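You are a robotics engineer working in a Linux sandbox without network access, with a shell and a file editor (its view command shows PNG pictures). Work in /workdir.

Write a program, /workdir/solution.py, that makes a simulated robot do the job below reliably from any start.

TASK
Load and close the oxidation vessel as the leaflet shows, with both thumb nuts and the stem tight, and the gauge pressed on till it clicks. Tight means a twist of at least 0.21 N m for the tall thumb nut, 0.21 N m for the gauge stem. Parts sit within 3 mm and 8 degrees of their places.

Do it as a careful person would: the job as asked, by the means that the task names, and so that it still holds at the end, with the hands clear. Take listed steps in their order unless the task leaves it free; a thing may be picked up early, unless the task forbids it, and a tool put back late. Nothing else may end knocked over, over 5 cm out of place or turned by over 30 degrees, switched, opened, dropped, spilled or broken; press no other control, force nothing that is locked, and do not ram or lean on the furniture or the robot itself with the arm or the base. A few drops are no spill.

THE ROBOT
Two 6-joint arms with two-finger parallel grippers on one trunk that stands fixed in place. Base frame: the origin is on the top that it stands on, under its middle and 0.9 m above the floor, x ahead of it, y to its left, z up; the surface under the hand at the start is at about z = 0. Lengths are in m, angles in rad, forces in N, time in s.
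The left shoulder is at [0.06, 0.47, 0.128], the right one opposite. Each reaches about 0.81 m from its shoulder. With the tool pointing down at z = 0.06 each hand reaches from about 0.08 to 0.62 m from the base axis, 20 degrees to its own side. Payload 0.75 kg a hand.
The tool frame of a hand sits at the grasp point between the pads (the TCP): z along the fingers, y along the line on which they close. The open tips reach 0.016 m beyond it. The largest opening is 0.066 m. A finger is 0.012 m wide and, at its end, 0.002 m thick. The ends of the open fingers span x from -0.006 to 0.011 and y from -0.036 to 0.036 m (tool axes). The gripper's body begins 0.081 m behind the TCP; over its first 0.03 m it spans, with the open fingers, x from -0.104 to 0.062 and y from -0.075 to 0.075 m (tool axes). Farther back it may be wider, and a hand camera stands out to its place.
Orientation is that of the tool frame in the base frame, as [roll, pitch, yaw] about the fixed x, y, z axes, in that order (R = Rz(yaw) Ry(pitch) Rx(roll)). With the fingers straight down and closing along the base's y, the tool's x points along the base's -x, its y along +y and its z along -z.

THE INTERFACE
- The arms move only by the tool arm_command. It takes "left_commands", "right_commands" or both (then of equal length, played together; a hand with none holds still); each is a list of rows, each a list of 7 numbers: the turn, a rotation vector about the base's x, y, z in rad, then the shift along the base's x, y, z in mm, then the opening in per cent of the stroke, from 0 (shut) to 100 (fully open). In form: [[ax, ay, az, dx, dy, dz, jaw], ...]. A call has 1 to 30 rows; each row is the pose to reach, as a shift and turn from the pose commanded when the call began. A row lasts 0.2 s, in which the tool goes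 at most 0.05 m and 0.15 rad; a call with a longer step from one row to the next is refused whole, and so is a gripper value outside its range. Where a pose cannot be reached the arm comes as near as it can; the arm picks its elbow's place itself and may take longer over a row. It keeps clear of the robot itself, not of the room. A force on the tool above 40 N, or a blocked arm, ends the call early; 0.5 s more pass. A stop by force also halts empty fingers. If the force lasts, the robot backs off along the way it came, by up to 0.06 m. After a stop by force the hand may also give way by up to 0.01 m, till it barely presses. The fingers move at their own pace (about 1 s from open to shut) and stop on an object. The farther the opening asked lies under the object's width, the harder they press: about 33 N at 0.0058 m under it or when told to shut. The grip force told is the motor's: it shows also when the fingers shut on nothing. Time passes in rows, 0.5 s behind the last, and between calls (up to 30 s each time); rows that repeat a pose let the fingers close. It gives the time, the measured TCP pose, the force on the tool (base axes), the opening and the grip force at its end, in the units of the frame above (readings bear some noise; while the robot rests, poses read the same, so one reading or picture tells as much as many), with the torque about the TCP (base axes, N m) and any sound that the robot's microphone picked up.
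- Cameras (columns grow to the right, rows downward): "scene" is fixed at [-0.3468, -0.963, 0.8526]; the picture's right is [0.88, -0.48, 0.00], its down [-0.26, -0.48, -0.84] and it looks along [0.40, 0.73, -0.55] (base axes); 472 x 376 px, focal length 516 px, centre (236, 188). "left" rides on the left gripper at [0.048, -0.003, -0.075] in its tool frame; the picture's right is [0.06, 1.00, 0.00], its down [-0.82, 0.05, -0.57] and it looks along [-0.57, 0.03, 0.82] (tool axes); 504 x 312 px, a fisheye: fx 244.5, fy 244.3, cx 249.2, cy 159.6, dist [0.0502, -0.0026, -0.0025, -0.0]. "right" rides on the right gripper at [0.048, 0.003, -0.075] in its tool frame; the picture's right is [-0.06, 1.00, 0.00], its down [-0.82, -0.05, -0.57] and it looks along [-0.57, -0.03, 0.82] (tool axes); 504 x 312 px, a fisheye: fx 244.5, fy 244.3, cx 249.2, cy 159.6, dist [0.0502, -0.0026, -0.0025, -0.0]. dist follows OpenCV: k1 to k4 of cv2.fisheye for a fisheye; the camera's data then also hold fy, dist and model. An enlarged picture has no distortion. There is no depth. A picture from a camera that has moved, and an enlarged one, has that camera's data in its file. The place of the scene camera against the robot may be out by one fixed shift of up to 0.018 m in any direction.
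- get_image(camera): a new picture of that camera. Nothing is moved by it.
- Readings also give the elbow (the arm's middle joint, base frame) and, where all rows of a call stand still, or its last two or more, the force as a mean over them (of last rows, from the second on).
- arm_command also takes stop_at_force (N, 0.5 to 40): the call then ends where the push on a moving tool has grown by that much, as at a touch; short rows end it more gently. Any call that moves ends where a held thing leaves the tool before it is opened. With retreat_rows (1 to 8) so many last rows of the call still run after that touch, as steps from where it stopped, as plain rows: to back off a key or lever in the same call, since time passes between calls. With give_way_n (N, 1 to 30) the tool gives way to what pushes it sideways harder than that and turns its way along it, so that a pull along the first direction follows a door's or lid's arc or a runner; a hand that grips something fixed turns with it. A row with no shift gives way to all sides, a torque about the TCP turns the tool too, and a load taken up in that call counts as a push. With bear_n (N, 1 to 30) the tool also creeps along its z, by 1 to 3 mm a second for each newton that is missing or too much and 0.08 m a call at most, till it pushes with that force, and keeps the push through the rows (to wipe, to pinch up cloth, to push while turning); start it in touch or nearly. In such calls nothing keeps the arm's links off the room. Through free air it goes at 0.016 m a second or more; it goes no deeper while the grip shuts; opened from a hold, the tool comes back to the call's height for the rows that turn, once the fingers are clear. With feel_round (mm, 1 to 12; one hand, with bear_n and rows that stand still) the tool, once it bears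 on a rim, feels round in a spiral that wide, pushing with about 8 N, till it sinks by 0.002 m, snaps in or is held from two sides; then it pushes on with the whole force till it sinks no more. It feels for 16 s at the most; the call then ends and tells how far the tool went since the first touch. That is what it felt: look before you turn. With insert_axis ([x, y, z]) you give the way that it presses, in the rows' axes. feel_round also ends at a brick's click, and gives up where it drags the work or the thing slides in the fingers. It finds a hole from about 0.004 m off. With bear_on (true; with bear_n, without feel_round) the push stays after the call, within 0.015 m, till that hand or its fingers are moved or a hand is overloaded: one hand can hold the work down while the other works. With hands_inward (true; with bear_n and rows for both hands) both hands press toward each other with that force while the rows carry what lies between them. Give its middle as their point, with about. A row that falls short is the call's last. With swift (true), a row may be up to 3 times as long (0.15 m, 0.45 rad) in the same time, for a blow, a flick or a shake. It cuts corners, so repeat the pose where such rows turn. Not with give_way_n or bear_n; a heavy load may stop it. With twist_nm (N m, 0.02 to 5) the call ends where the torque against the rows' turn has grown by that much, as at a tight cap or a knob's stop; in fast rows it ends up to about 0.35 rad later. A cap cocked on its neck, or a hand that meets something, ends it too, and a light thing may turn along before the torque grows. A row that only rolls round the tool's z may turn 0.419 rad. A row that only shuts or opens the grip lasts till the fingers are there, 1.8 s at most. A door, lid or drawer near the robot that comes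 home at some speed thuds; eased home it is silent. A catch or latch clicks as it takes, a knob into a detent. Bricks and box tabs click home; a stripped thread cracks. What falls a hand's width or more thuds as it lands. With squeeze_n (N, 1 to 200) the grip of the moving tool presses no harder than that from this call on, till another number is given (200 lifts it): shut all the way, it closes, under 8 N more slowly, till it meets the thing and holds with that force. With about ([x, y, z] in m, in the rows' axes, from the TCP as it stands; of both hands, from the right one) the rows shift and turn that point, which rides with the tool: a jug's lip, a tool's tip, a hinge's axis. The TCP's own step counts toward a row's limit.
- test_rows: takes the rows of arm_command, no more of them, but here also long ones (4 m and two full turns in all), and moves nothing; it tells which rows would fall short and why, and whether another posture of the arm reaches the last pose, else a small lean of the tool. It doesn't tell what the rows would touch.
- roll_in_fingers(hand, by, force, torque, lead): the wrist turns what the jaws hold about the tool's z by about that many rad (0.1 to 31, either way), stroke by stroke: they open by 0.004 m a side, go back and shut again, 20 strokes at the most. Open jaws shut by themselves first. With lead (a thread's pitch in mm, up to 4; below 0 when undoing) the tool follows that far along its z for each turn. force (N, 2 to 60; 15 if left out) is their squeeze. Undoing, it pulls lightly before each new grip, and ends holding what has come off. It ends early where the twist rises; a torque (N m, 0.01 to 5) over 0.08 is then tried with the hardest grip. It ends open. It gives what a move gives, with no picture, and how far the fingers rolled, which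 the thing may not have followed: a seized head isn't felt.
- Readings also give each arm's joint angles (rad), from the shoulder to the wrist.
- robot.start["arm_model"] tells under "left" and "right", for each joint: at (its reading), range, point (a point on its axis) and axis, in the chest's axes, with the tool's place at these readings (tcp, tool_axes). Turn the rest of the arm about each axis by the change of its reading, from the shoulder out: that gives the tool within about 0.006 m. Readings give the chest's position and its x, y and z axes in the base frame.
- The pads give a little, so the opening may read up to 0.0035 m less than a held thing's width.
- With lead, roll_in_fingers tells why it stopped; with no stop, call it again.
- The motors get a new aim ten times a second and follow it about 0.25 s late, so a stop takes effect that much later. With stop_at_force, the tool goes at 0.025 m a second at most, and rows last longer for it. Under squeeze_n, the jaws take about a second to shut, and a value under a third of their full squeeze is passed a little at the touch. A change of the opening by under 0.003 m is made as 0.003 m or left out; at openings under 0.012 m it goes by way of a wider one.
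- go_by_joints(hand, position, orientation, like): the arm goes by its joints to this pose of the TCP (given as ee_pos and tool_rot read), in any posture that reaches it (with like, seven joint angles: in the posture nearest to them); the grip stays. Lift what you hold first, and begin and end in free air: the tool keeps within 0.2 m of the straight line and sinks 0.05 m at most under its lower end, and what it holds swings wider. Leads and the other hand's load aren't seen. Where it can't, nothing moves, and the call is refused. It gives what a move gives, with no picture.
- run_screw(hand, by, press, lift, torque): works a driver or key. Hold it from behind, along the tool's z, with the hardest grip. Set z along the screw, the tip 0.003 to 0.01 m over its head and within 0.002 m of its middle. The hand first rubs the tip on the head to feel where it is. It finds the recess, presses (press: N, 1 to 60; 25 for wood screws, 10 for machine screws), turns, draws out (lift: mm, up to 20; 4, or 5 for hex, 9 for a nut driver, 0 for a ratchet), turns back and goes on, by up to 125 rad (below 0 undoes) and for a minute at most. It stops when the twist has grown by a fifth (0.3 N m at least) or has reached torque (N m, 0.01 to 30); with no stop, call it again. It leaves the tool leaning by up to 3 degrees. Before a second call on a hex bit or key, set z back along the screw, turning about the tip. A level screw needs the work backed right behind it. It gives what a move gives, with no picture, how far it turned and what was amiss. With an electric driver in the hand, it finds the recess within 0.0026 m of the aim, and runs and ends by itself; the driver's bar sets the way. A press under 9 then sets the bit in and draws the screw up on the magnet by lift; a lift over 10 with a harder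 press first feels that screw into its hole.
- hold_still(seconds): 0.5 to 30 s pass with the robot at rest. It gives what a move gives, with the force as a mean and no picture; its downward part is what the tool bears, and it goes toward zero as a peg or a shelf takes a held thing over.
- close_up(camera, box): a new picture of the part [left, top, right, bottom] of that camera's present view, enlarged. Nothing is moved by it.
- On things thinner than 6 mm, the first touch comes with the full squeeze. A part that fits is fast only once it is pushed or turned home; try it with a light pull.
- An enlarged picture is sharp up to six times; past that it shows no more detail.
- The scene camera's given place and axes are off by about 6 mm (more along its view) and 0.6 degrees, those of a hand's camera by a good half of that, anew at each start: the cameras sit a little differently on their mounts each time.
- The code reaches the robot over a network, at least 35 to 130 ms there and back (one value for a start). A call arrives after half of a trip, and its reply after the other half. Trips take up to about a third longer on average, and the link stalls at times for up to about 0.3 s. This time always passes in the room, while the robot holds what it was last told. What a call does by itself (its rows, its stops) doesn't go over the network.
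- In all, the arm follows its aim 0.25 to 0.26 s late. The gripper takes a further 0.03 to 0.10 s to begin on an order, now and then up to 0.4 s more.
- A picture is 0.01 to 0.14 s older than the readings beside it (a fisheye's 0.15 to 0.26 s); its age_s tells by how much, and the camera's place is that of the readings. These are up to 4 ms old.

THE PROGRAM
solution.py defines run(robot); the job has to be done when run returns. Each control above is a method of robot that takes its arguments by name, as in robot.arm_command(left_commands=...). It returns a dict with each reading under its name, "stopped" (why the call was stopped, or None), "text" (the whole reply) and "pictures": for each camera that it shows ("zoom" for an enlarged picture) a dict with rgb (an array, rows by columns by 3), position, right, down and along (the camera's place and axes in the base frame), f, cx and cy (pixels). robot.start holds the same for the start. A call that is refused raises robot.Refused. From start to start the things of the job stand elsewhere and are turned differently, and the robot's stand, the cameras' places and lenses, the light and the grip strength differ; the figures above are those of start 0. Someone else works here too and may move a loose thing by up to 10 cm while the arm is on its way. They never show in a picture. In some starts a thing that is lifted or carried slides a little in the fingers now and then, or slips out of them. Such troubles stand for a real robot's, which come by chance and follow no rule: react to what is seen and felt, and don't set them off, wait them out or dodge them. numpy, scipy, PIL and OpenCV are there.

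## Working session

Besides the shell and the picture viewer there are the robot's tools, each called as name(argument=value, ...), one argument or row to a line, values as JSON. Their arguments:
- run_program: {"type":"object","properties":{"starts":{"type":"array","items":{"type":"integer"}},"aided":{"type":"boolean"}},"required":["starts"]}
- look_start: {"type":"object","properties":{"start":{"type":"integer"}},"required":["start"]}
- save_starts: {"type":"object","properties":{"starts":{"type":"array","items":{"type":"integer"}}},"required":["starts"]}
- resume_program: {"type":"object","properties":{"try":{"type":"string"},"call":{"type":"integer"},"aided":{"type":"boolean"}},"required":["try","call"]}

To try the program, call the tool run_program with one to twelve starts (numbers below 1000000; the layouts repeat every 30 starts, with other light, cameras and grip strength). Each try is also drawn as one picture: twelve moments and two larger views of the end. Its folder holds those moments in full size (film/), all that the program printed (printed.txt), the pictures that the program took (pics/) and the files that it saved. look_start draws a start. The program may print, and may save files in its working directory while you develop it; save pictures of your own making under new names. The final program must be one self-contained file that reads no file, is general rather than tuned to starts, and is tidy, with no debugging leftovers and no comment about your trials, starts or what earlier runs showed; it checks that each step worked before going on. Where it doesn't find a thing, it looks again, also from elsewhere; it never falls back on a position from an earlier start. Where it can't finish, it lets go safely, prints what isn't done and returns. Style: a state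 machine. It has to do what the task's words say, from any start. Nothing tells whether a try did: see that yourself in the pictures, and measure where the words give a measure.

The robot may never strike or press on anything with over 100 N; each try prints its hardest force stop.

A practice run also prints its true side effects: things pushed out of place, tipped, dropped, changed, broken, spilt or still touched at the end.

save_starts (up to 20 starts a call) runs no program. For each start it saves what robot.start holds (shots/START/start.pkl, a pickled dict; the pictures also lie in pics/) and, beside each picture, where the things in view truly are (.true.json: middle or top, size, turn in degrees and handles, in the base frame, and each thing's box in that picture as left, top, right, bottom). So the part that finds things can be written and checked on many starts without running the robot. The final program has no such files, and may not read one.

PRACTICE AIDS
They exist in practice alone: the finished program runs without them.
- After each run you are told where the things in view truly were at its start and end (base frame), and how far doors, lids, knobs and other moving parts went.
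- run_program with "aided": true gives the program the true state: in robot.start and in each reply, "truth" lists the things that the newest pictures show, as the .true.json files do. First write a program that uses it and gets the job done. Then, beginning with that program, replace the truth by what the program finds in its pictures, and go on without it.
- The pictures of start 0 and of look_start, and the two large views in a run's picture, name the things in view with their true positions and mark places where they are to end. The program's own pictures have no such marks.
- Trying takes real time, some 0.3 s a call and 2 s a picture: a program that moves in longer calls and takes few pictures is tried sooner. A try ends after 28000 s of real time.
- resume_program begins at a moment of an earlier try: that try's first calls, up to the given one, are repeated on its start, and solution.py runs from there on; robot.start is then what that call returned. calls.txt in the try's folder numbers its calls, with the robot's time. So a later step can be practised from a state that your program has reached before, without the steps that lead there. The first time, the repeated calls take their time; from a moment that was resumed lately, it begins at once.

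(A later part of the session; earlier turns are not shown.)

```bash
cd /workdir; ls; ls src exp dev runs; wc -l src/*
```

```text
dev
exp
notes
pics
runs
shots
solution.py
src
start0
view
dev:
a1.py
ba1.py
ba2.py
base.py
base2.py
build.py
dims.py
em1.py
fing.py
hand.py
kin.py
lib.py
mont.py
show.py
t_plan.py
vis0.py
vis1.py

exp:
e1.py
e2.py
e3.py
e4.py
e5.py
e6.py
hooks.py

runs:
003_start0
004_start0
005_start0
006_start0
007_start0
008_start0
008_start1
008_start7
009_start3
009_start7
010_start0
011_start2
011_start4
011_start5
012_start2
013_start4
014_start4
015_start4
016_start0

src:
00_head.py
10_shape.py
20_vision.py
30_arm.py
40_room.py
50_survey.py
60_job.py
   97 src/00_head.py
  126 src/10_shape.py
  196 src/20_vision.py
  214 src/30_arm.py
   99 src/40_room.py
   46 src/50_survey.py
  308 src/60_job.py
 1086 total
```

```bash
cd /workdir; cat src/00_head.py src/10_shape.py
```

```text
"""Loads and closes the oxidation vessel.

The hand cameras find every part by fitting its known shape to the edges in a
picture. The arms are calibrated against the finger tips and the bolted-down
vessel. A state machine then takes the parts one by one, in the leaflet's
order, through find, grasp, place and check.

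Lengths are in metres, except in the shape tables, which are in millimetres.
"""
import itertools

import cv2
import numpy as np
from scipy.optimize import least_squares
from scipy.spatial.transform import Rotation

MM = 0.001
UP = np.array([0.0, 0.0, 1.0])


# ---------------------------------------------------------------- geometry

def turn(vector):
    """Rotation matrix of a rotation vector."""
    return cv2.Rodrigues(np.asarray(vector, float))[0]


def turn_vector(matrix):
    return Rotation.from_matrix(matrix).as_rotvec()


def unit(v):
    return v / (np.linalg.norm(v, axis=-1, keepdims=True) + 1e-12)


def wrap(angle, period=2 * np.pi):
    return (angle + period / 2) % period - period / 2


def swing(a, b):
    """Shortest rotation that takes direction a to direction b."""
    axis = np.cross(a, b)
    return turn(unit(axis) * np.arctan2(np.linalg.norm(axis), a @ b))


class Pose:
    """A place p and an orientation R."""

    def __init__(self, p=(0, 0, 0), R=None):
        self.p = np.array(p, float)
        self.R = np.eye(3) if R is None else np.array(R, float)

    def __matmul__(self, other):
        return Pose(self.at(other.p), self.R @ other.R)

    def at(self, points):
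        """Points of this frame, in the outer frame."""
        return np.asarray(points) @ self.R.T + self.p

    def local(self, points):
        """Points of the outer frame, in this frame."""
        return (np.asarray(points) - self.p) @ self.R

    def inverse(self):
        return Pose(-self.p @ self.R, self.R.T)

    def moved(self, shift, spin=(0, 0, 0), about=None):
        """This pose turned about a point (its own by default), then shifted."""
        about = self.p if about is None else about
        S = turn(spin)
        return Pose(about + S @ (self.p - about) + shift, S @ self.R)

    def up(self, height):
        return Pose(self.p + height * UP, self.R)

    @property
    def axis(self):
        return self.R[:, 2]

    @property
    def yaw(self):
        return np.arctan2(self.R[1, 0] - self.R[0, 1], self.R[0, 0] + self.R[1, 1])

    @property
    def lean(self):
        return np.arccos(np.clip(self.R[2, 2], -1, 1))


def upright(p, yaw=0.0):
    return Pose(p, turn(yaw * UP))


def hand_turn(yaw, tilt=0.0, roll=0.0):
    """Fingers down, camera facing the heading yaw; a positive tilt raises the camera."""
    return turn(yaw * UP) @ np.diag([-1.0, 1.0, -1.0]) @ turn([0, tilt, 0]) @ turn([roll, 0, 0])


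# ------------------------------------------------------------------ shapes

PLAIN, WARM, BLUE, BLACK, CLEAR = range(5)
WARMTH = np.array([0, 1, -1, 0])
DARKNESS = np.array([0, 0, 0, 1])


def body(colour, *profile, at=(0, 0), edges=True):
    """A solid of revolution: its outline as radius, height, radius, height, ..."""
    return colour, np.reshape(profile, (-1, 2)) * MM, np.array(at) * MM, edges


class Shape:
    """A part made of solids of revolution whose axes run along its z."""

    def __init__(self, *bodies):
        self.bodies = bodies
        faces, rims, sides, drums = [], [], [], []
        for colour, outline, (x, y), edges in bodies:
            for (r0, z0), (r1, z1) in zip(outline, outline[1:]):
                faces.append((x, y, r0, z0, r1, z1 + 1e-6 * (z0 == z1), colour))
                if r0 == r1 and z1 > z0:
                    drums.append((x, y, r0, z0, z1 + 1.5 * MM * (z1 - z0 > 4 * MM)))
                    if edges and z1 - z0 > 3 * MM:
                        sides.append((x, y, r0, z0, z1))
            rims += [(x, y, r, z) for r, z in outline if edges and r > 0]
        self.faces, self.drums = np.array([face for face in faces if face[-1] != CLEAR]), np.array(drums)
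        self.rims = np.array(sorted(set(rims))).reshape(-1, 4)
        self.sides = np.array(sides).reshape(-1, 5)
        x, y, r0, z0, r1, z1, _ = np.array(faces).T
        self.height = max(z0.max(), z1.max())
        self.radius = (np.hypot(x, y) + np.maximum(r0, r1)).max()
        self.middle = np.array([0, 0, self.height / 2])
        self.size = np.hypot(self.radius, self.height / 2)

    def plus(self, other, pose):
        """This part with another one fixed to it, upright at the given pose."""
        return Shape(*self.bodies, *[(colour, outline + [0, pose.p[2]], pose.at([*at, 0])[:2], edges)
                                     for colour, outline, at, edges in other.bodies])

    def distance(self, points):
        """How far each point lies outside the part."""
        x, y, r, z0, z1 = self.drums.T
        px, py, pz = points.T[:, :, None]
        out, over = np.hypot(px - x, py - y) - r, np.maximum(z0 - pz, pz - z1)
        return (np.hypot(np.maximum(out, 0), np.maximum(over, 0)) + np.minimum(np.maximum(out, over), 0)).min(1)

    def skin(self):
        """A few points all over the part."""
        a = np.linspace(0, 2 * np.pi, 10, endpoint=False)
        return np.vstack([np.c_[x + r * np.cos(a), y + r * np.sin(a), np.full(10, z)]
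                          for x, y, r, z0, z1 in self.drums for z in (z0, z1)])

    def edges(self, eye, step):
        """Points on the rims and outlines as seen from eye, and their directions."""
        points, along = [], []
        for x, y, r, z in self.rims:
            count = max(10, int(2 * np.pi * r / step))
            a = 2 * np.pi * (np.arange(count) + 0.5) / count
            points.append(np.c_[x + r * np.cos(a), y + r * np.sin(a), np.full(count, z)])
            along.append(np.c_[-np.sin(a), np.cos(a), np.zeros(count)])
        for x, y, r, z0, z1 in self.sides:
            away = np.hypot(eye[0] - x, eye[1] - y)
            if away > 1.05 * r:
                count = max(3, int((z1 - z0) / step))
                z = z0 + (z1 - z0) * (np.arange(count) + 0.5) / count
                for side in (1, -1):
                    a = np.arctan2(eye[1] - y, eye[0] - x) + side * np.arccos(r / away)
                    points.append(np.c_[np.full(count, x + r * np.cos(a)),
                                        np.full(count, y + r * np.sin(a)), z])
                    along.append(np.tile(UP, (count, 1)))
        return np.vstack(points), np.vstack(along)

    def cast(self, eye, rays):
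        """How far each ray from eye runs till it meets the part, and the colour there."""
        x, y, r0, z0, r1, z1, colour = self.faces.T
        slope = (r1 - r0) / (z1 - z0)
        dx, dy, dz = rays.T[:, :, None]
        ex, ey, er, dr = eye[0] - x, eye[1] - y, r0 + slope * (eye[2] - z0), slope * dz
        a = dx * dx + dy * dy - dr * dr
        b = ex * dx + ey * dy - er * dr
        square = (er * dx - ex * dr) ** 2 + (er * dy - ey * dr) ** 2 - (ex * dy - ey * dx) ** 2
        root = np.sqrt(np.maximum(square, 0))
        depth = np.full(a.shape, np.inf)
        for t in ((-b - root) / a, (-b + root) / a):
            share = (eye[2] + t * dz - z0) / (z1 - z0)
            depth = np.where((square > 0) & (t > 0) & (share >= 0) & (share <= 1) & (t < depth), t, depth)
        nearest = depth.min(1)
        return nearest, np.where(np.isfinite(nearest), colour[depth.argmin(1)], PLAIN).astype(int)




def washer(colour, inner, outer, thick, at=(0, 0)):
    return body(colour, inner, 0, outer, 0, outer, thick, inner, thick, inner, 0, at=at)


def ears(bottom, top):
    """The tapered arms from the middle out to the studs; they only hide what is behind them."""
    return [body(PLAIN, 0, bottom, r, bottom, r, top, 0, top, at=(side * x, 0), edges=False)
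            for side in (1, -1) for x, r in ((38, 13), (50, 10.5))]


STUD = 62
VESSEL = Shape(
    body(PLAIN, 51.8, 0, 51.8, 7.2, 30, 7.2, 30, 80),
    body(PLAIN, 30, 80, 30.9, 80, 30.9, 87.9, 24.9, 87.9, 23.7, 86.7, 23.7, 20, 0, 20),
    *[body(PLAIN, 0, 78, 11.8, 78, 11.8, 87.9, 3.8, 87.9, 3.8, 110, 0, 110, at=(x, 0)) for x in (STUD, -STUD)],
    *[body(PLAIN, 4.1, 7.2, 4.1, 9.4, 0, 9.4, at=at) for at in itertools.product((30.5, -30.5), repeat=2)],
    *ears(81, 87))
LINER = Shape(body(BLUE, 23.1, 69.3, 23.1, 75), body(CLEAR, 23, 0, 23, 84))
COIL = Shape(body(WARM, 16.3, 1, 18.8, 1, 18.8, 73, 16.3, 73, 16.3, 1))
COVER = Shape(body(PLAIN, 0, 0, 20, 0, 20, 3.2, edges=False),
              body(PLAIN, 0, 3.2, 23, 3.2, 23, 8, 22, 9, 7.5, 9, 7.5, 15.5, 6, 17, 0, 17))
SPRING = Shape(body(PLAIN, 9.2, 1, 11.2, 1, 11.2, 15, 9.2, 15, 9.2, 1))
RING = Shape(washer(BLACK, 23.8, 29.5, 3))
HEAD = Shape(body(PLAIN, 0, 0, 31, 0, 31, 7, 28, 7, 28, 36.7, 26, 38.7, 4.7, 38.7, 4.7, 49.3, 4, 50, 0, 50),
             *[washer(PLAIN, 4.72, 12, 6.5, at=(x, 0)) for x in (STUD, -STUD)], *ears(0, 6))
WASHER = Shape(washer(PLAIN, 4.8, 10, 2))
NUT = Shape(body(WARM, 4.2, 20, 4.2, 1, 5.4, 0, 7.8, 0, 7.8, 26.2),
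            body(BLACK, 7.8, 26.2, 13.9, 26.2, 13.9, 38.6, 12.5, 40, 0, 40))
GASKET = Shape(washer(WARM, 5.4, 12, 2))
STEM = Shape(body(PLAIN, 0, 0, 13.8, 0, 13.8, 16, 6, 16, 6, 44),
             body(WARM, 6, 44, 9.25, 44, 9.25, 61, 5.5, 61, 4.1, 59.5, 4.1, 49))
GAUGE = Shape(body(WARM, 0, 0, 3.6, 0, 3.6, 19.5), body(PLAIN, 0, 19.5, 26, 19.5, 26, 36.8, 23.8, 38.5, 0, 38.5),
              body(BLACK, 1.85, 38.5, 1.85, 39, 0, 39))
```

```bash
cd /workdir; cat src/20_vision.py
```

```text
# ------------------------------------------------------------------ vision

BORDER = 56


class View:
    """An undistorted picture, the camera's pose, and where the fingers hide it."""

    def __init__(self, picture, camera, fingers=()):
        self.rgb, self.camera, self.f = picture["rgb"], camera, picture["f"]
        self.centre = np.array([picture["cx"], picture["cy"]]) - 0.5
        rgb = cv2.GaussianBlur(self.rgb.astype(np.float32), (0, 0), 0.8)
        tone = np.sqrt(rgb * 255 + 400)
        warmth = 200 * (rgb[..., 0] - rgb[..., 2]) / (rgb[..., 0] + rgb[..., 2] + 40)
        self.layers = np.dstack([tone, warmth])
        self.free = np.zeros(rgb.shape[:2], np.uint8)
        self.free[4:-4, 4:-4] = 1
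        for corners in fingers:
            hull = cv2.convexHull(np.round(self.pixel(corners)).astype(np.int32))
            cv2.fillConvexPoly(self.free, hull, 0)
        self.free = cv2.erode(self.free, np.ones((7, 7), np.uint8))
        self.slopes = {}

    def pixel(self, points):
        v = self.camera.local(points)
        return self.centre + self.f * v[..., :2] / np.maximum(v[..., 2:], 0.005)

    def ray(self, pixels):
        a = (np.asarray(pixels, float) - self.centre) / self.f
        return unit(np.concatenate([a, np.ones(a.shape[:-1] + (1,))], -1) @ self.camera.R.T)

    def on_level(self, pixels, height):
        ray = self.ray(pixels)
        return self.camera.p + ray * (height - self.camera.p[2]) / ray[..., 2:]

    def sees(self, pixels):
        i = np.clip(np.round(pixels), 0, np.array(self.free.shape[::-1]) - 1).astype(int)
        return self.free[i[..., 1], i[..., 0]] > 0

    def sample(self, pixels):
        grid = np.asarray(pixels, np.float32)
        return cv2.remap(self.layers, grid[..., 0], grid[..., 1], cv2.INTER_LINEAR,
                         borderMode=cv2.BORDER_REPLICATE)

    def edge_maps(self, shrink):
        if shrink not in self.slopes:
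            small = cv2.resize(self.layers, None, fx=1 / shrink, fy=1 / shrink, interpolation=cv2.INTER_AREA)
            free = cv2.resize(self.free, small.shape[1::-1], interpolation=cv2.INTER_NEAREST)
            maps = cv2.GaussianBlur(edge_maps(small) * free[..., None], (0, 0), 1.0)
            self.slopes[shrink] = cv2.copyMakeBorder(maps, *[BORDER] * 4, cv2.BORDER_CONSTANT)
        return self.slopes[shrink]


def edge_maps(layers):
    """Six maps: edge direction (as a double angle), rise of warmth, rise of brightness."""
    gx, gy = (cv2.Sobel(layers, cv2.CV_32F, *order) / 8 for order in ((1, 0), (0, 1)))
    xx, xy, yy = ((a[..., :3] * b[..., :3]).mean(2) for a, b in ((gx, gx), (gx, gy), (gy, gy)))
    plain = 1 / (xx + yy + 3.0 ** 2)
    warm = 1 / np.sqrt(gx[..., 3] ** 2 + gy[..., 3] ** 2 + 8.0 ** 2)
    lx, ly = gx[..., :3].mean(2), gy[..., :3].mean(2)
    light = 1 / np.sqrt(lx ** 2 + ly ** 2 + 10.0 ** 2)
    return np.dstack([(xx - yy) * plain, 2 * xy * plain, gx[..., 3] * warm, gy[..., 3] * warm,
                      lx * light, ly * light])


class Outline:
    """The edges that a shape should show in a view, with the colour step across each."""

    def __init__(self, view, shape, pose, others=(), spacing=4.0, margin=0):
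        eye = view.camera.p
        grain = np.linalg.norm(pose.at(shape.middle) - eye) / view.f
        local, along = shape.edges(pose.local(eye), spacing * grain)
        points = pose.at(local)
        pixels = view.pixel(points)
        along = unit(view.pixel(pose.at(local + 1e-4 * along)) - pixels)
        normal = np.c_[along[:, 1], -along[:, 0]]
        keep = (abs(pixels - 252) < 252 + margin).all(1) if margin else view.sees(pixels)
        local, points, pixels, normal = local[keep], points[keep], pixels[keep], normal[keep]
        rays = view.ray(np.vstack([pixels + 0.8 * normal, pixels - 0.8 * normal]))
        depth, colour = shape.cast(pose.local(eye), rays @ pose.R)
        for other, place in others:
            nearer, its = other.cast(place.local(eye), rays @ place.R)
            depth, colour = np.minimum(depth, nearer), np.where(nearer < depth, its, colour)
        depth, colour = depth.reshape(2, -1), colour.reshape(2, -1)
        keep = depth.max(0) > np.linalg.norm(points - eye, axis=1) - 0.4 * MM - 1.5 * grain
        self.local, self.pixels, self.normal = local[keep], pixels[keep], normal[keep]
        self.warm = np.sign(WARMTH[colour[0]] - WARMTH[colour[1]])[keep]
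        self.light = (DARKNESS[colour[1]] - DARKNESS[colour[0]])[keep] * (self.warm == 0)
        self.weight = np.where((self.warm != 0) | (self.light != 0), 2.0, 1.0)

    def weights(self):
        """What each point wants to see in the six edge maps."""
        nx, ny = self.normal.T
        return np.c_[nx * nx - ny * ny, 2 * nx * ny, 2 * self.warm[:, None] * self.normal,
                     1.5 * self.light[:, None] * self.normal].astype(np.float32)

    def best_shift(self, view, reach):
        """The shift in the picture, of up to reach pixels, that lays most points on edges."""
        shrink = 2 if reach < 70 else 3
        w = int(reach / shrink) + 1
        maps = view.edge_maps(shrink)
        skip = 1 + len(self.pixels) // 160
        total = np.zeros((2 * w + 1, 2 * w + 1), np.float32)
        corners = np.floor((self.pixels[::skip] + 0.5) / shrink).astype(int) + BORDER - w
        for (x, y), wants in zip(corners, self.weights()[::skip]):
            total += maps[y:y + 2 * w + 1, x:x + 2 * w + 1] @ wants
        y, x = np.unravel_index(total.argmax(), total.shape)
        return (np.array([x, y]) - w) * shrink, total.max() / self.weight[::skip].sum()


def nearest_edges(view, pixels, normal, warm, light, reach):
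    """For each point, how far along its normal the likeliest edge lies, and how clear it is."""
    steps = np.arange(-reach - 1, reach + 1.01, 0.5)
    line = pixels[:, None] + normal[:, None] * steps[:, None]
    aside = 1.3 * np.c_[-normal[:, 1], normal[:, 0]][:, None]
    values = sum(view.sample(line + k * aside) for k in (-1, 0, 1)) / 3
    rise, steps = values[:, 2:] - values[:, :-2], steps[1:-1]
    plain = np.linalg.norm(rise[..., :3], axis=2) / np.sqrt(3)
    signed = np.maximum(0.7 * warm[:, None] * rise[..., 3] + 0.6 * light[:, None] * rise[..., :3].mean(2), 0)
    strength = np.where(((warm != 0) | (light != 0))[:, None], signed + 0.1 * plain, plain)
    peak = np.zeros_like(strength)
    inner = strength[:, 1:-1]
    peak[:, 1:-1] = inner * ((inner >= strength[:, :-2]) & (inner > strength[:, 2:]))
    best = (peak / (peak + 8) * np.exp(-0.5 * (steps / (0.6 * reach)) ** 2)).argmax(1).clip(1, len(steps) - 2)
    rows = np.arange(len(pixels))
    a, b, c = (strength[rows, best + k] for k in (-1, 0, 1))
    offset = steps[best] + 0.5 * np.clip(0.5 * (a - c) / (a - 2 * b + c - 1e-9), -1, 1)
    return offset, np.clip((peak[rows, best] - 1.2) / 4, 0, 1)


class Fit:
    """A shape's pose in a view. quality is the share of its edges that were found."""

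    def __init__(self, pose, quality=0.0, count=0, cost=0.0):
        self.pose, self.quality, self.count, self.cost = pose, quality, count, cost


def refine(view, shape, pose, guess, stiffness, others, reaches):
    """Moves a pose onto the nearest edges; stiffness ties it to the guess."""
    pivot = guess.at(shape.middle)
    for reach in reaches:
        seen = Outline(view, shape, pose, others)
        if len(seen.pixels) < 12:
            return Fit(guess)
        offset, clear = nearest_edges(view, seen.pixels, seen.normal, seen.warm, seen.light, reach)
        target = seen.pixels + seen.normal * offset[:, None]
        for _ in range(3):
            points, middle = pose.at(seen.local), pose.at(shape.middle)
            v = view.camera.local(points)
            miss = ((view.pixel(points) - target) * seen.normal).sum(1)
            pull = np.c_[seen.normal, -(seen.normal * v[:, :2]).sum(1) / v[:, 2]] * (view.f / v[:, 2:])
            pull = pull @ view.camera.R.T
            J = np.c_[pull, np.cross(points - middle, pull)]
            w = 0.15 * clear * seen.weight / (1 + (miss / max(0.5, reach / 4)) ** 2)
            off = np.r_[middle - pivot, turn_vector(pose.R @ guess.R.T)]
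            step = -np.linalg.solve(J.T @ (J * w[:, None]) + stiffness, J.T @ (w * miss) + stiffness @ off)
            pose = pose.moved(step[:3], step[3:], middle)
    found = clear * np.exp(-0.5 * (miss / (0.6 + view.f / 3000)) ** 2)
    return Fit(pose, found @ seen.weight / seen.weight.sum(), len(found), off @ stiffness @ off)


def spread(shift, spin, axes=np.eye(3)):
    """Stiffness of a guess that is good to so many metres and radians along the given axes."""
    out = np.zeros((6, 6))
    out[:3, :3] = axes @ np.diag(np.broadcast_to(shift, 3) ** -2.0) @ axes.T
    out[3:, 3:] = axes @ np.diag(np.broadcast_to(spin, 3) ** -2.0) @ axes.T
    return out


def fit(view, shape, guesses, stiffness, others=(), tries=4):
    """The pose near one of the guesses at which the shape best matches the view."""
    starts = []
    loose = np.linalg.inv(stiffness)[:3, :3]
    for guess in guesses:
        sight = guess.at(shape.middle) - view.camera.p
        distance, way = np.linalg.norm(sight), unit(sight)
        across = np.eye(3) - np.outer(way, way)
        reach = 2.5 * np.sqrt(np.linalg.eigvalsh(across @ loose @ across)[-1]) * view.f / distance
        deep = 1 / np.sqrt(way @ stiffness[:3, :3] @ way)
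        notch = 2.5 * distance ** 2 / (view.f * shape.size)
        notches = min(4, int(2.2 * deep / notch))
        for k in range(-notches, notches + 1):
            pose = guess.moved(way * k * max(notch, 0.5 * deep))
            seen = Outline(view, shape, pose, others, 6.0)
            if len(seen.pixels) >= 10:
                shift, score = seen.best_shift(view, np.clip(reach, 4, 150))
                middle = pose.at(shape.middle)
                ray = view.ray(view.pixel(middle) + shift)
                length = (ray @ stiffness[:3, :3] @ (middle - view.camera.p)) / (ray @ stiffness[:3, :3] @ ray)
                starts.append((score, pose.moved(view.camera.p + ray * length - middle), guess))
    starts.sort(key=lambda s: -s[0])
    fits = [refine(view, shape, pose, guess, stiffness, others, (6, 4, 3, 2, 2))
            for _, pose, guess in starts[:tries]]
    return max(fits, key=lambda f: f.quality - 0.002 * f.cost, default=Fit(guesses[0]))
```

```bash
cd /workdir; cat src/30_arm.py
```

```text
# --------------------------------------------------------------------- arm

TOOL = np.array([[0.0, 0, 1], [0, 1, 0], [-1, 0, 0]])
LOWEST = np.array([-2.9, 0.22, 0.3, -1.9, 0.3, -2.88])
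HIGHEST = np.array([2.9, 2.6, 2.75, 1.9, 2.13, 2.88])
PLAY = np.array([6, 11, 6, 3.5, 3.5, 8]) * 0.001


class Linkage:
    """Kinematics: heading, shoulder, elbow, forearm roll, wrist pitch, wrist roll."""

    def __init__(self, model, chest):
        points = np.array(model["point"])
        self.shoulder = points[1] + chest
        self.upper = np.linalg.norm(points[3] - points[1])
        self.fore = np.linalg.norm(points[5] - points[3])
        self.hand = np.linalg.norm(model["tcp"] - points[5])

    def elbow(self, q):
        return self.shoulder + self.upper * turn(q[0] * UP) @ [np.cos(q[1]), 0, np.sin(q[1])]

    def pose(self, q):
        R = turn(q[0] * UP) @ turn([0, q[2] - q[1], 0])
        wrist = self.elbow(q) + self.fore * R[:, 0]
        R = R @ turn([q[3], 0, 0]) @ turn([0, q[4], 0]) @ turn([q[5], 0, 0]) @ TOOL
        return Pose(wrist + self.hand * R[:, 2], R)

    def joints(self, pose):
        w = pose.p - self.hand * pose.axis - self.shoulder
        a, b = self.upper, self.fore
        bend = np.arccos(np.clip((w @ w - a * a - b * b) / (2 * a * b), -1, 1))
        heading = np.arctan2(w[1], w[0])
        lift = np.arctan2(w[2], np.hypot(w[0], w[1])) + np.arctan2(b * np.sin(bend), a + b * np.cos(bend))
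        M = (turn(heading * UP) @ turn([0, bend - lift, 0])).T @ pose.R @ TOOL.T
        return np.array([heading, lift, bend, np.arctan2(M[1, 0], -M[2, 0]),
                         np.arccos(np.clip(M[0, 0], -1, 1)), np.arctan2(M[0, 1], M[0, 2])])


def finger_points(opening, levels):
    """Corners of both fingers' cross-sections at the given z of the tool frame."""
    back = (15.5 * MM - np.array(levels) * MM)[:, None]
    section = np.array([[8.6, 0], [3.8, 0], [-1.1, 0], [-1.1, 2.1], [3.8, 2.1], [8.6, 2.1]]) * MM
    growth = np.array([[0.2, 0.1], [0, 0.1], [-0.36, 0.1], [-0.3, 0.42], [0, 0.42], [0.2, 0.42]])
    x, y = (section + back[..., None] * growth).reshape(-1, 2).T
    z = np.repeat(np.array(levels) * MM, len(section))
    return [np.c_[x, side * (y + opening / 2), z] for side in (1, -1)]


def box_points(xs, ys, zs):
    sides = [np.linspace(a, b, 2 + int((b - a) / 22)) * MM for a, b in (xs, ys, zs)]
    return np.array(list(itertools.product(*sides)))


HAND_BODY = np.vstack([box_points((-30, 36), (-75, 75), (-105, -72)), box_points((40, 64), (-14, 14), (-95, -68)),
                       box_points((-104, -40), (-26, 26), (-150, -95)), box_points((-35, 35), (-35, 35), (-230, -120))])


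def told_camera(picture):
    axes = np.array([picture["right"], picture["down"], picture["along"]]).T
    return Pose(picture["position"], Rotation.from_matrix(axes).as_matrix())


class Trouble(Exception):
    """A step cannot go on as planned."""


class Arm:
    """One arm with its gripper and camera. All poses are true ones, as far as calibrated."""

    def __init__(self, robot, side):
        self.robot, self.side, self.sign = robot, side, 1 if side == "left" else -1
        self.links = Linkage(robot.start["arm_model"][side], robot.start["chest position"])
        self.read(robot.start)
        self.lens = {key: robot.start["pictures"][side][key] for key in ("f", "cx", "cy", "dist")}
        self.mount = self.told_mount = self.links.pose(self.q).inverse() @ told_camera(robot.start["pictures"][side])
        self.errors = np.zeros(9)
        self.aim, self.sag, self.slack = self.q, np.zeros(6), np.zeros(6)
        self.jaw = 100.0

    def read(self, reply):
        self.reply = reply
        turned = Rotation.from_euler("xyz", reply[self.side + "_tool_rot"]).as_matrix()
        self.q = self.links.joints(Pose(reply[self.side + "_ee_pos"], turned))
        self.opening = reply[self.side + "_grip_width"]
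        return reply

    @property
    def pose(self):
        return self.links.pose(self.q + self.errors[:6])

    def camera(self, q, errors):
        """The camera's pose, given the errors of the joint readings and of its mount's angles."""
        return self.links.pose(q + errors[:6]) @ self.mount.moved(0, errors[6:])

    def joints(self, pose):
        return self.links.joints(pose) - self.errors[:6]

    def reaches(self, pose, spare=0.0):
        q = self.joints(pose)
        return bool(np.all((q > LOWEST + spare) & (q < HIGHEST - spare)))

    def path(self, start, goal, step, spin):
        """Poses along a straight line; the tool turns as it would if the joints moved evenly."""
        a, b = self.links.joints(start), self.links.joints(goal)
        turns = sum(np.linalg.norm(turn_vector(self.links.pose(a + (b - a) * t).R.T
                                               @ self.links.pose(a + (b - a) * (t + 0.25)).R))
                    for t in (0, 0.25, 0.5, 0.75))
        count = 1 + int(max(np.linalg.norm(goal.p - start.p) / step, turns / spin))
        steady = np.linalg.norm(turn_vector(goal.R @ start.R.T)) < 0.2 and abs(b[5] - a[5]) < 3
        return [Pose(start.p + (goal.p - start.p) * t,
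                     turn(turn_vector(goal.R @ start.R.T) * t) @ start.R if steady
                     else self.links.pose(a + (b - a) * t).R) for t in np.arange(1, count + 1) / count]

    def send(self, aims, **options):
        """Sends joint aims as rows; False if the robot stopped early."""
        here = self.links.pose(self.aim)
        rows = [[*turn_vector(pose.R @ here.R.T).tolist(), *((pose.p - here.p) / MM).tolist(), self.jaw]
                for pose in map(self.links.pose, aims)]
        self.read(self.robot.arm_command(**{self.side + "_commands": rows}, **options))
        self.aim = aims[-1]
        if self.reply["stopped"]:
            self.take_stock()
        return not self.reply["stopped"]

    def take_stock(self):
        """After the robot has moved by itself, counts on from where the arm is."""
        self.aim, self.slack = self.q + self.sag, np.zeros(6)

    def follow(self, poses, free=True, rest=0, **options):
        """Runs through the poses, adding to each joint the play that its friction takes up."""
        aims, last = [self.aim], self.q
        for q in map(self.joints, poses):
            self.slack, last = np.clip(self.slack + (q - last) / 0.002, -1, 1), q
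            aim = q + self.sag + PLAY * self.slack
            a, b = self.links.pose(aims[-1]), self.links.pose(aim)
            parts = 1 + int(max(np.linalg.norm(b.p - a.p) / 0.048, np.linalg.norm(turn_vector(b.R @ a.R.T)) / 0.14))
            aims += list(np.linspace(aims[-1], aim, parts + 1)[1:])
        aims = aims[1:] + aims[-1:] * rest
        for first in range(0, len(aims), 20):
            if not self.send(aims[first:first + 20], **options):
                return False
        if free:
            self.sag = np.clip(self.aim - self.q - PLAY * self.slack, -0.06, 0.06)
        return True

    def move(self, goal, speed=0.15, **options):
        return self.follow(self.path(self.pose, goal, 0.2 * speed, 0.125), **options)

    def settle(self, goal, within=0.5 * MM, tries=4):
        """Corrects until the tool is level with the goal and over it."""
        for _ in range(tries):
            miss = goal.p - self.pose.p
            if np.linalg.norm(miss * [1, 1, 0.6]) < within:
                break
            self.move(goal, 0.05)

    def open_to(self, width, **options):
        self.jaw = float(np.clip((width + 0.7 * MM) / (0.68 * MM), 0, 100)) if width > 0 else 0.0
        self.send([self.aim], **options)

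    def snap(self, box):
        """An enlarged picture, with the joint readings and the opening that go with it."""
        picture = self.robot.close_up(camera=self.side, box=[int(edge) for edge in box])["pictures"]["zoom"]
        self.q = self.links.joints(told_camera(picture) @ self.told_mount.inverse())
        return picture, self.q, self.opening

    def view(self, shot):
        picture, q, opening = shot
        tool = self.links.pose(q + self.errors[:6])
        fingers = [tool.at(points) for points in finger_points(opening - 1 * MM, (16, -45))]
        return View(picture, self.camera(q, self.errors), fingers)

    def box_round(self, points, margin):
        """The square of the camera's picture that holds the points."""
        v = self.camera(self.q, self.errors).local(points)
        aside = np.hypot(v[:, 0], v[:, 1]) + 1e-9
        angle = np.arctan2(aside, v[:, 2])
        bent = self.lens["f"] * angle * (1 + self.lens["dist"][0] * angle ** 2)
        pixels = np.clip([self.lens["cx"], self.lens["cy"]] + v[:, :2] * (bent / aside)[:, None], 0, [504, 312])
        half = np.clip(np.ptp(pixels, axis=0).max() / 2 + self.lens["f"] * margin / np.linalg.norm(v, axis=1).min(),
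                       42, 130)
        x, y = np.clip((pixels.min(0) + pixels.max(0)) / 2, half, np.array([504, 312]) - half)
        return x - half, y - half, x + half, y + half

    def look(self, points, margin=0.008):
        return self.view(self.snap(self.box_round(points, margin)))

    def find_camera(self, shots):
        """Sets the camera's place on the hand by the outline of the finger tips, which all shots share."""
        picture, _, opening = shots[0]
        picture = dict(picture, rgb=np.percentile([shot[0]["rgb"] for shot in shots], 75, axis=0))
        corners = np.array([[8.6, 0, 15.5], [-1.1, 0, 15.5], [-12.4, 3.05, -15.8], [8.6, 2.06, 15.5], [15, 15.3, -15.8]])
        corners = corners * MM + [0, opening / 2, 0]
        points, along = [], []
        for side in ([1, 1, 1], [1, -1, 1]):
            for a, b, count, first, last in ((0, 1, 8, 0.15, 0.85), (1, 2, 14, 0.06, 0.7), (3, 4, 14, 0.06, 0.45)):
                way = corners[b] - corners[a]
                points += [(corners[a] + way * t) * side for t in np.linspace(first, last, count)]
                along += [way * side] * count
        points, along, view, shift = np.array(points), np.array(along), View(picture, self.mount), np.zeros(3)
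        for reach in (40, 25, 12, 6, 3, 3):
            pixels = view.pixel(points - shift)
            way = unit(view.pixel(points - shift + 0.01 * along) - pixels)
            normal = np.c_[way[:, 1], -way[:, 0]]
            inside = np.repeat(pixels.reshape(2, -1, 2).mean(1), len(pixels) // 2, 0)
            normal *= np.sign(((pixels - inside) * normal).sum(1))[:, None]
            offset, clear = nearest_edges(view, pixels, normal, np.zeros(len(pixels)), np.ones(len(pixels)), reach)
            found = pixels + normal * offset[:, None]
            best = least_squares(lambda s: ((view.pixel(points - s * MM) - found) * normal).sum(1) * clear,
                                 shift / MM, loss="cauchy", f_scale=reach / 4)
            shift = best.x * MM
        if np.mean((abs(best.fun) < 1.5) & (clear > 0.5)) < 0.6:
            raise Trouble("the %s camera does not show the finger tips" % self.side)
        self.mount = self.mount.moved(shift)
```

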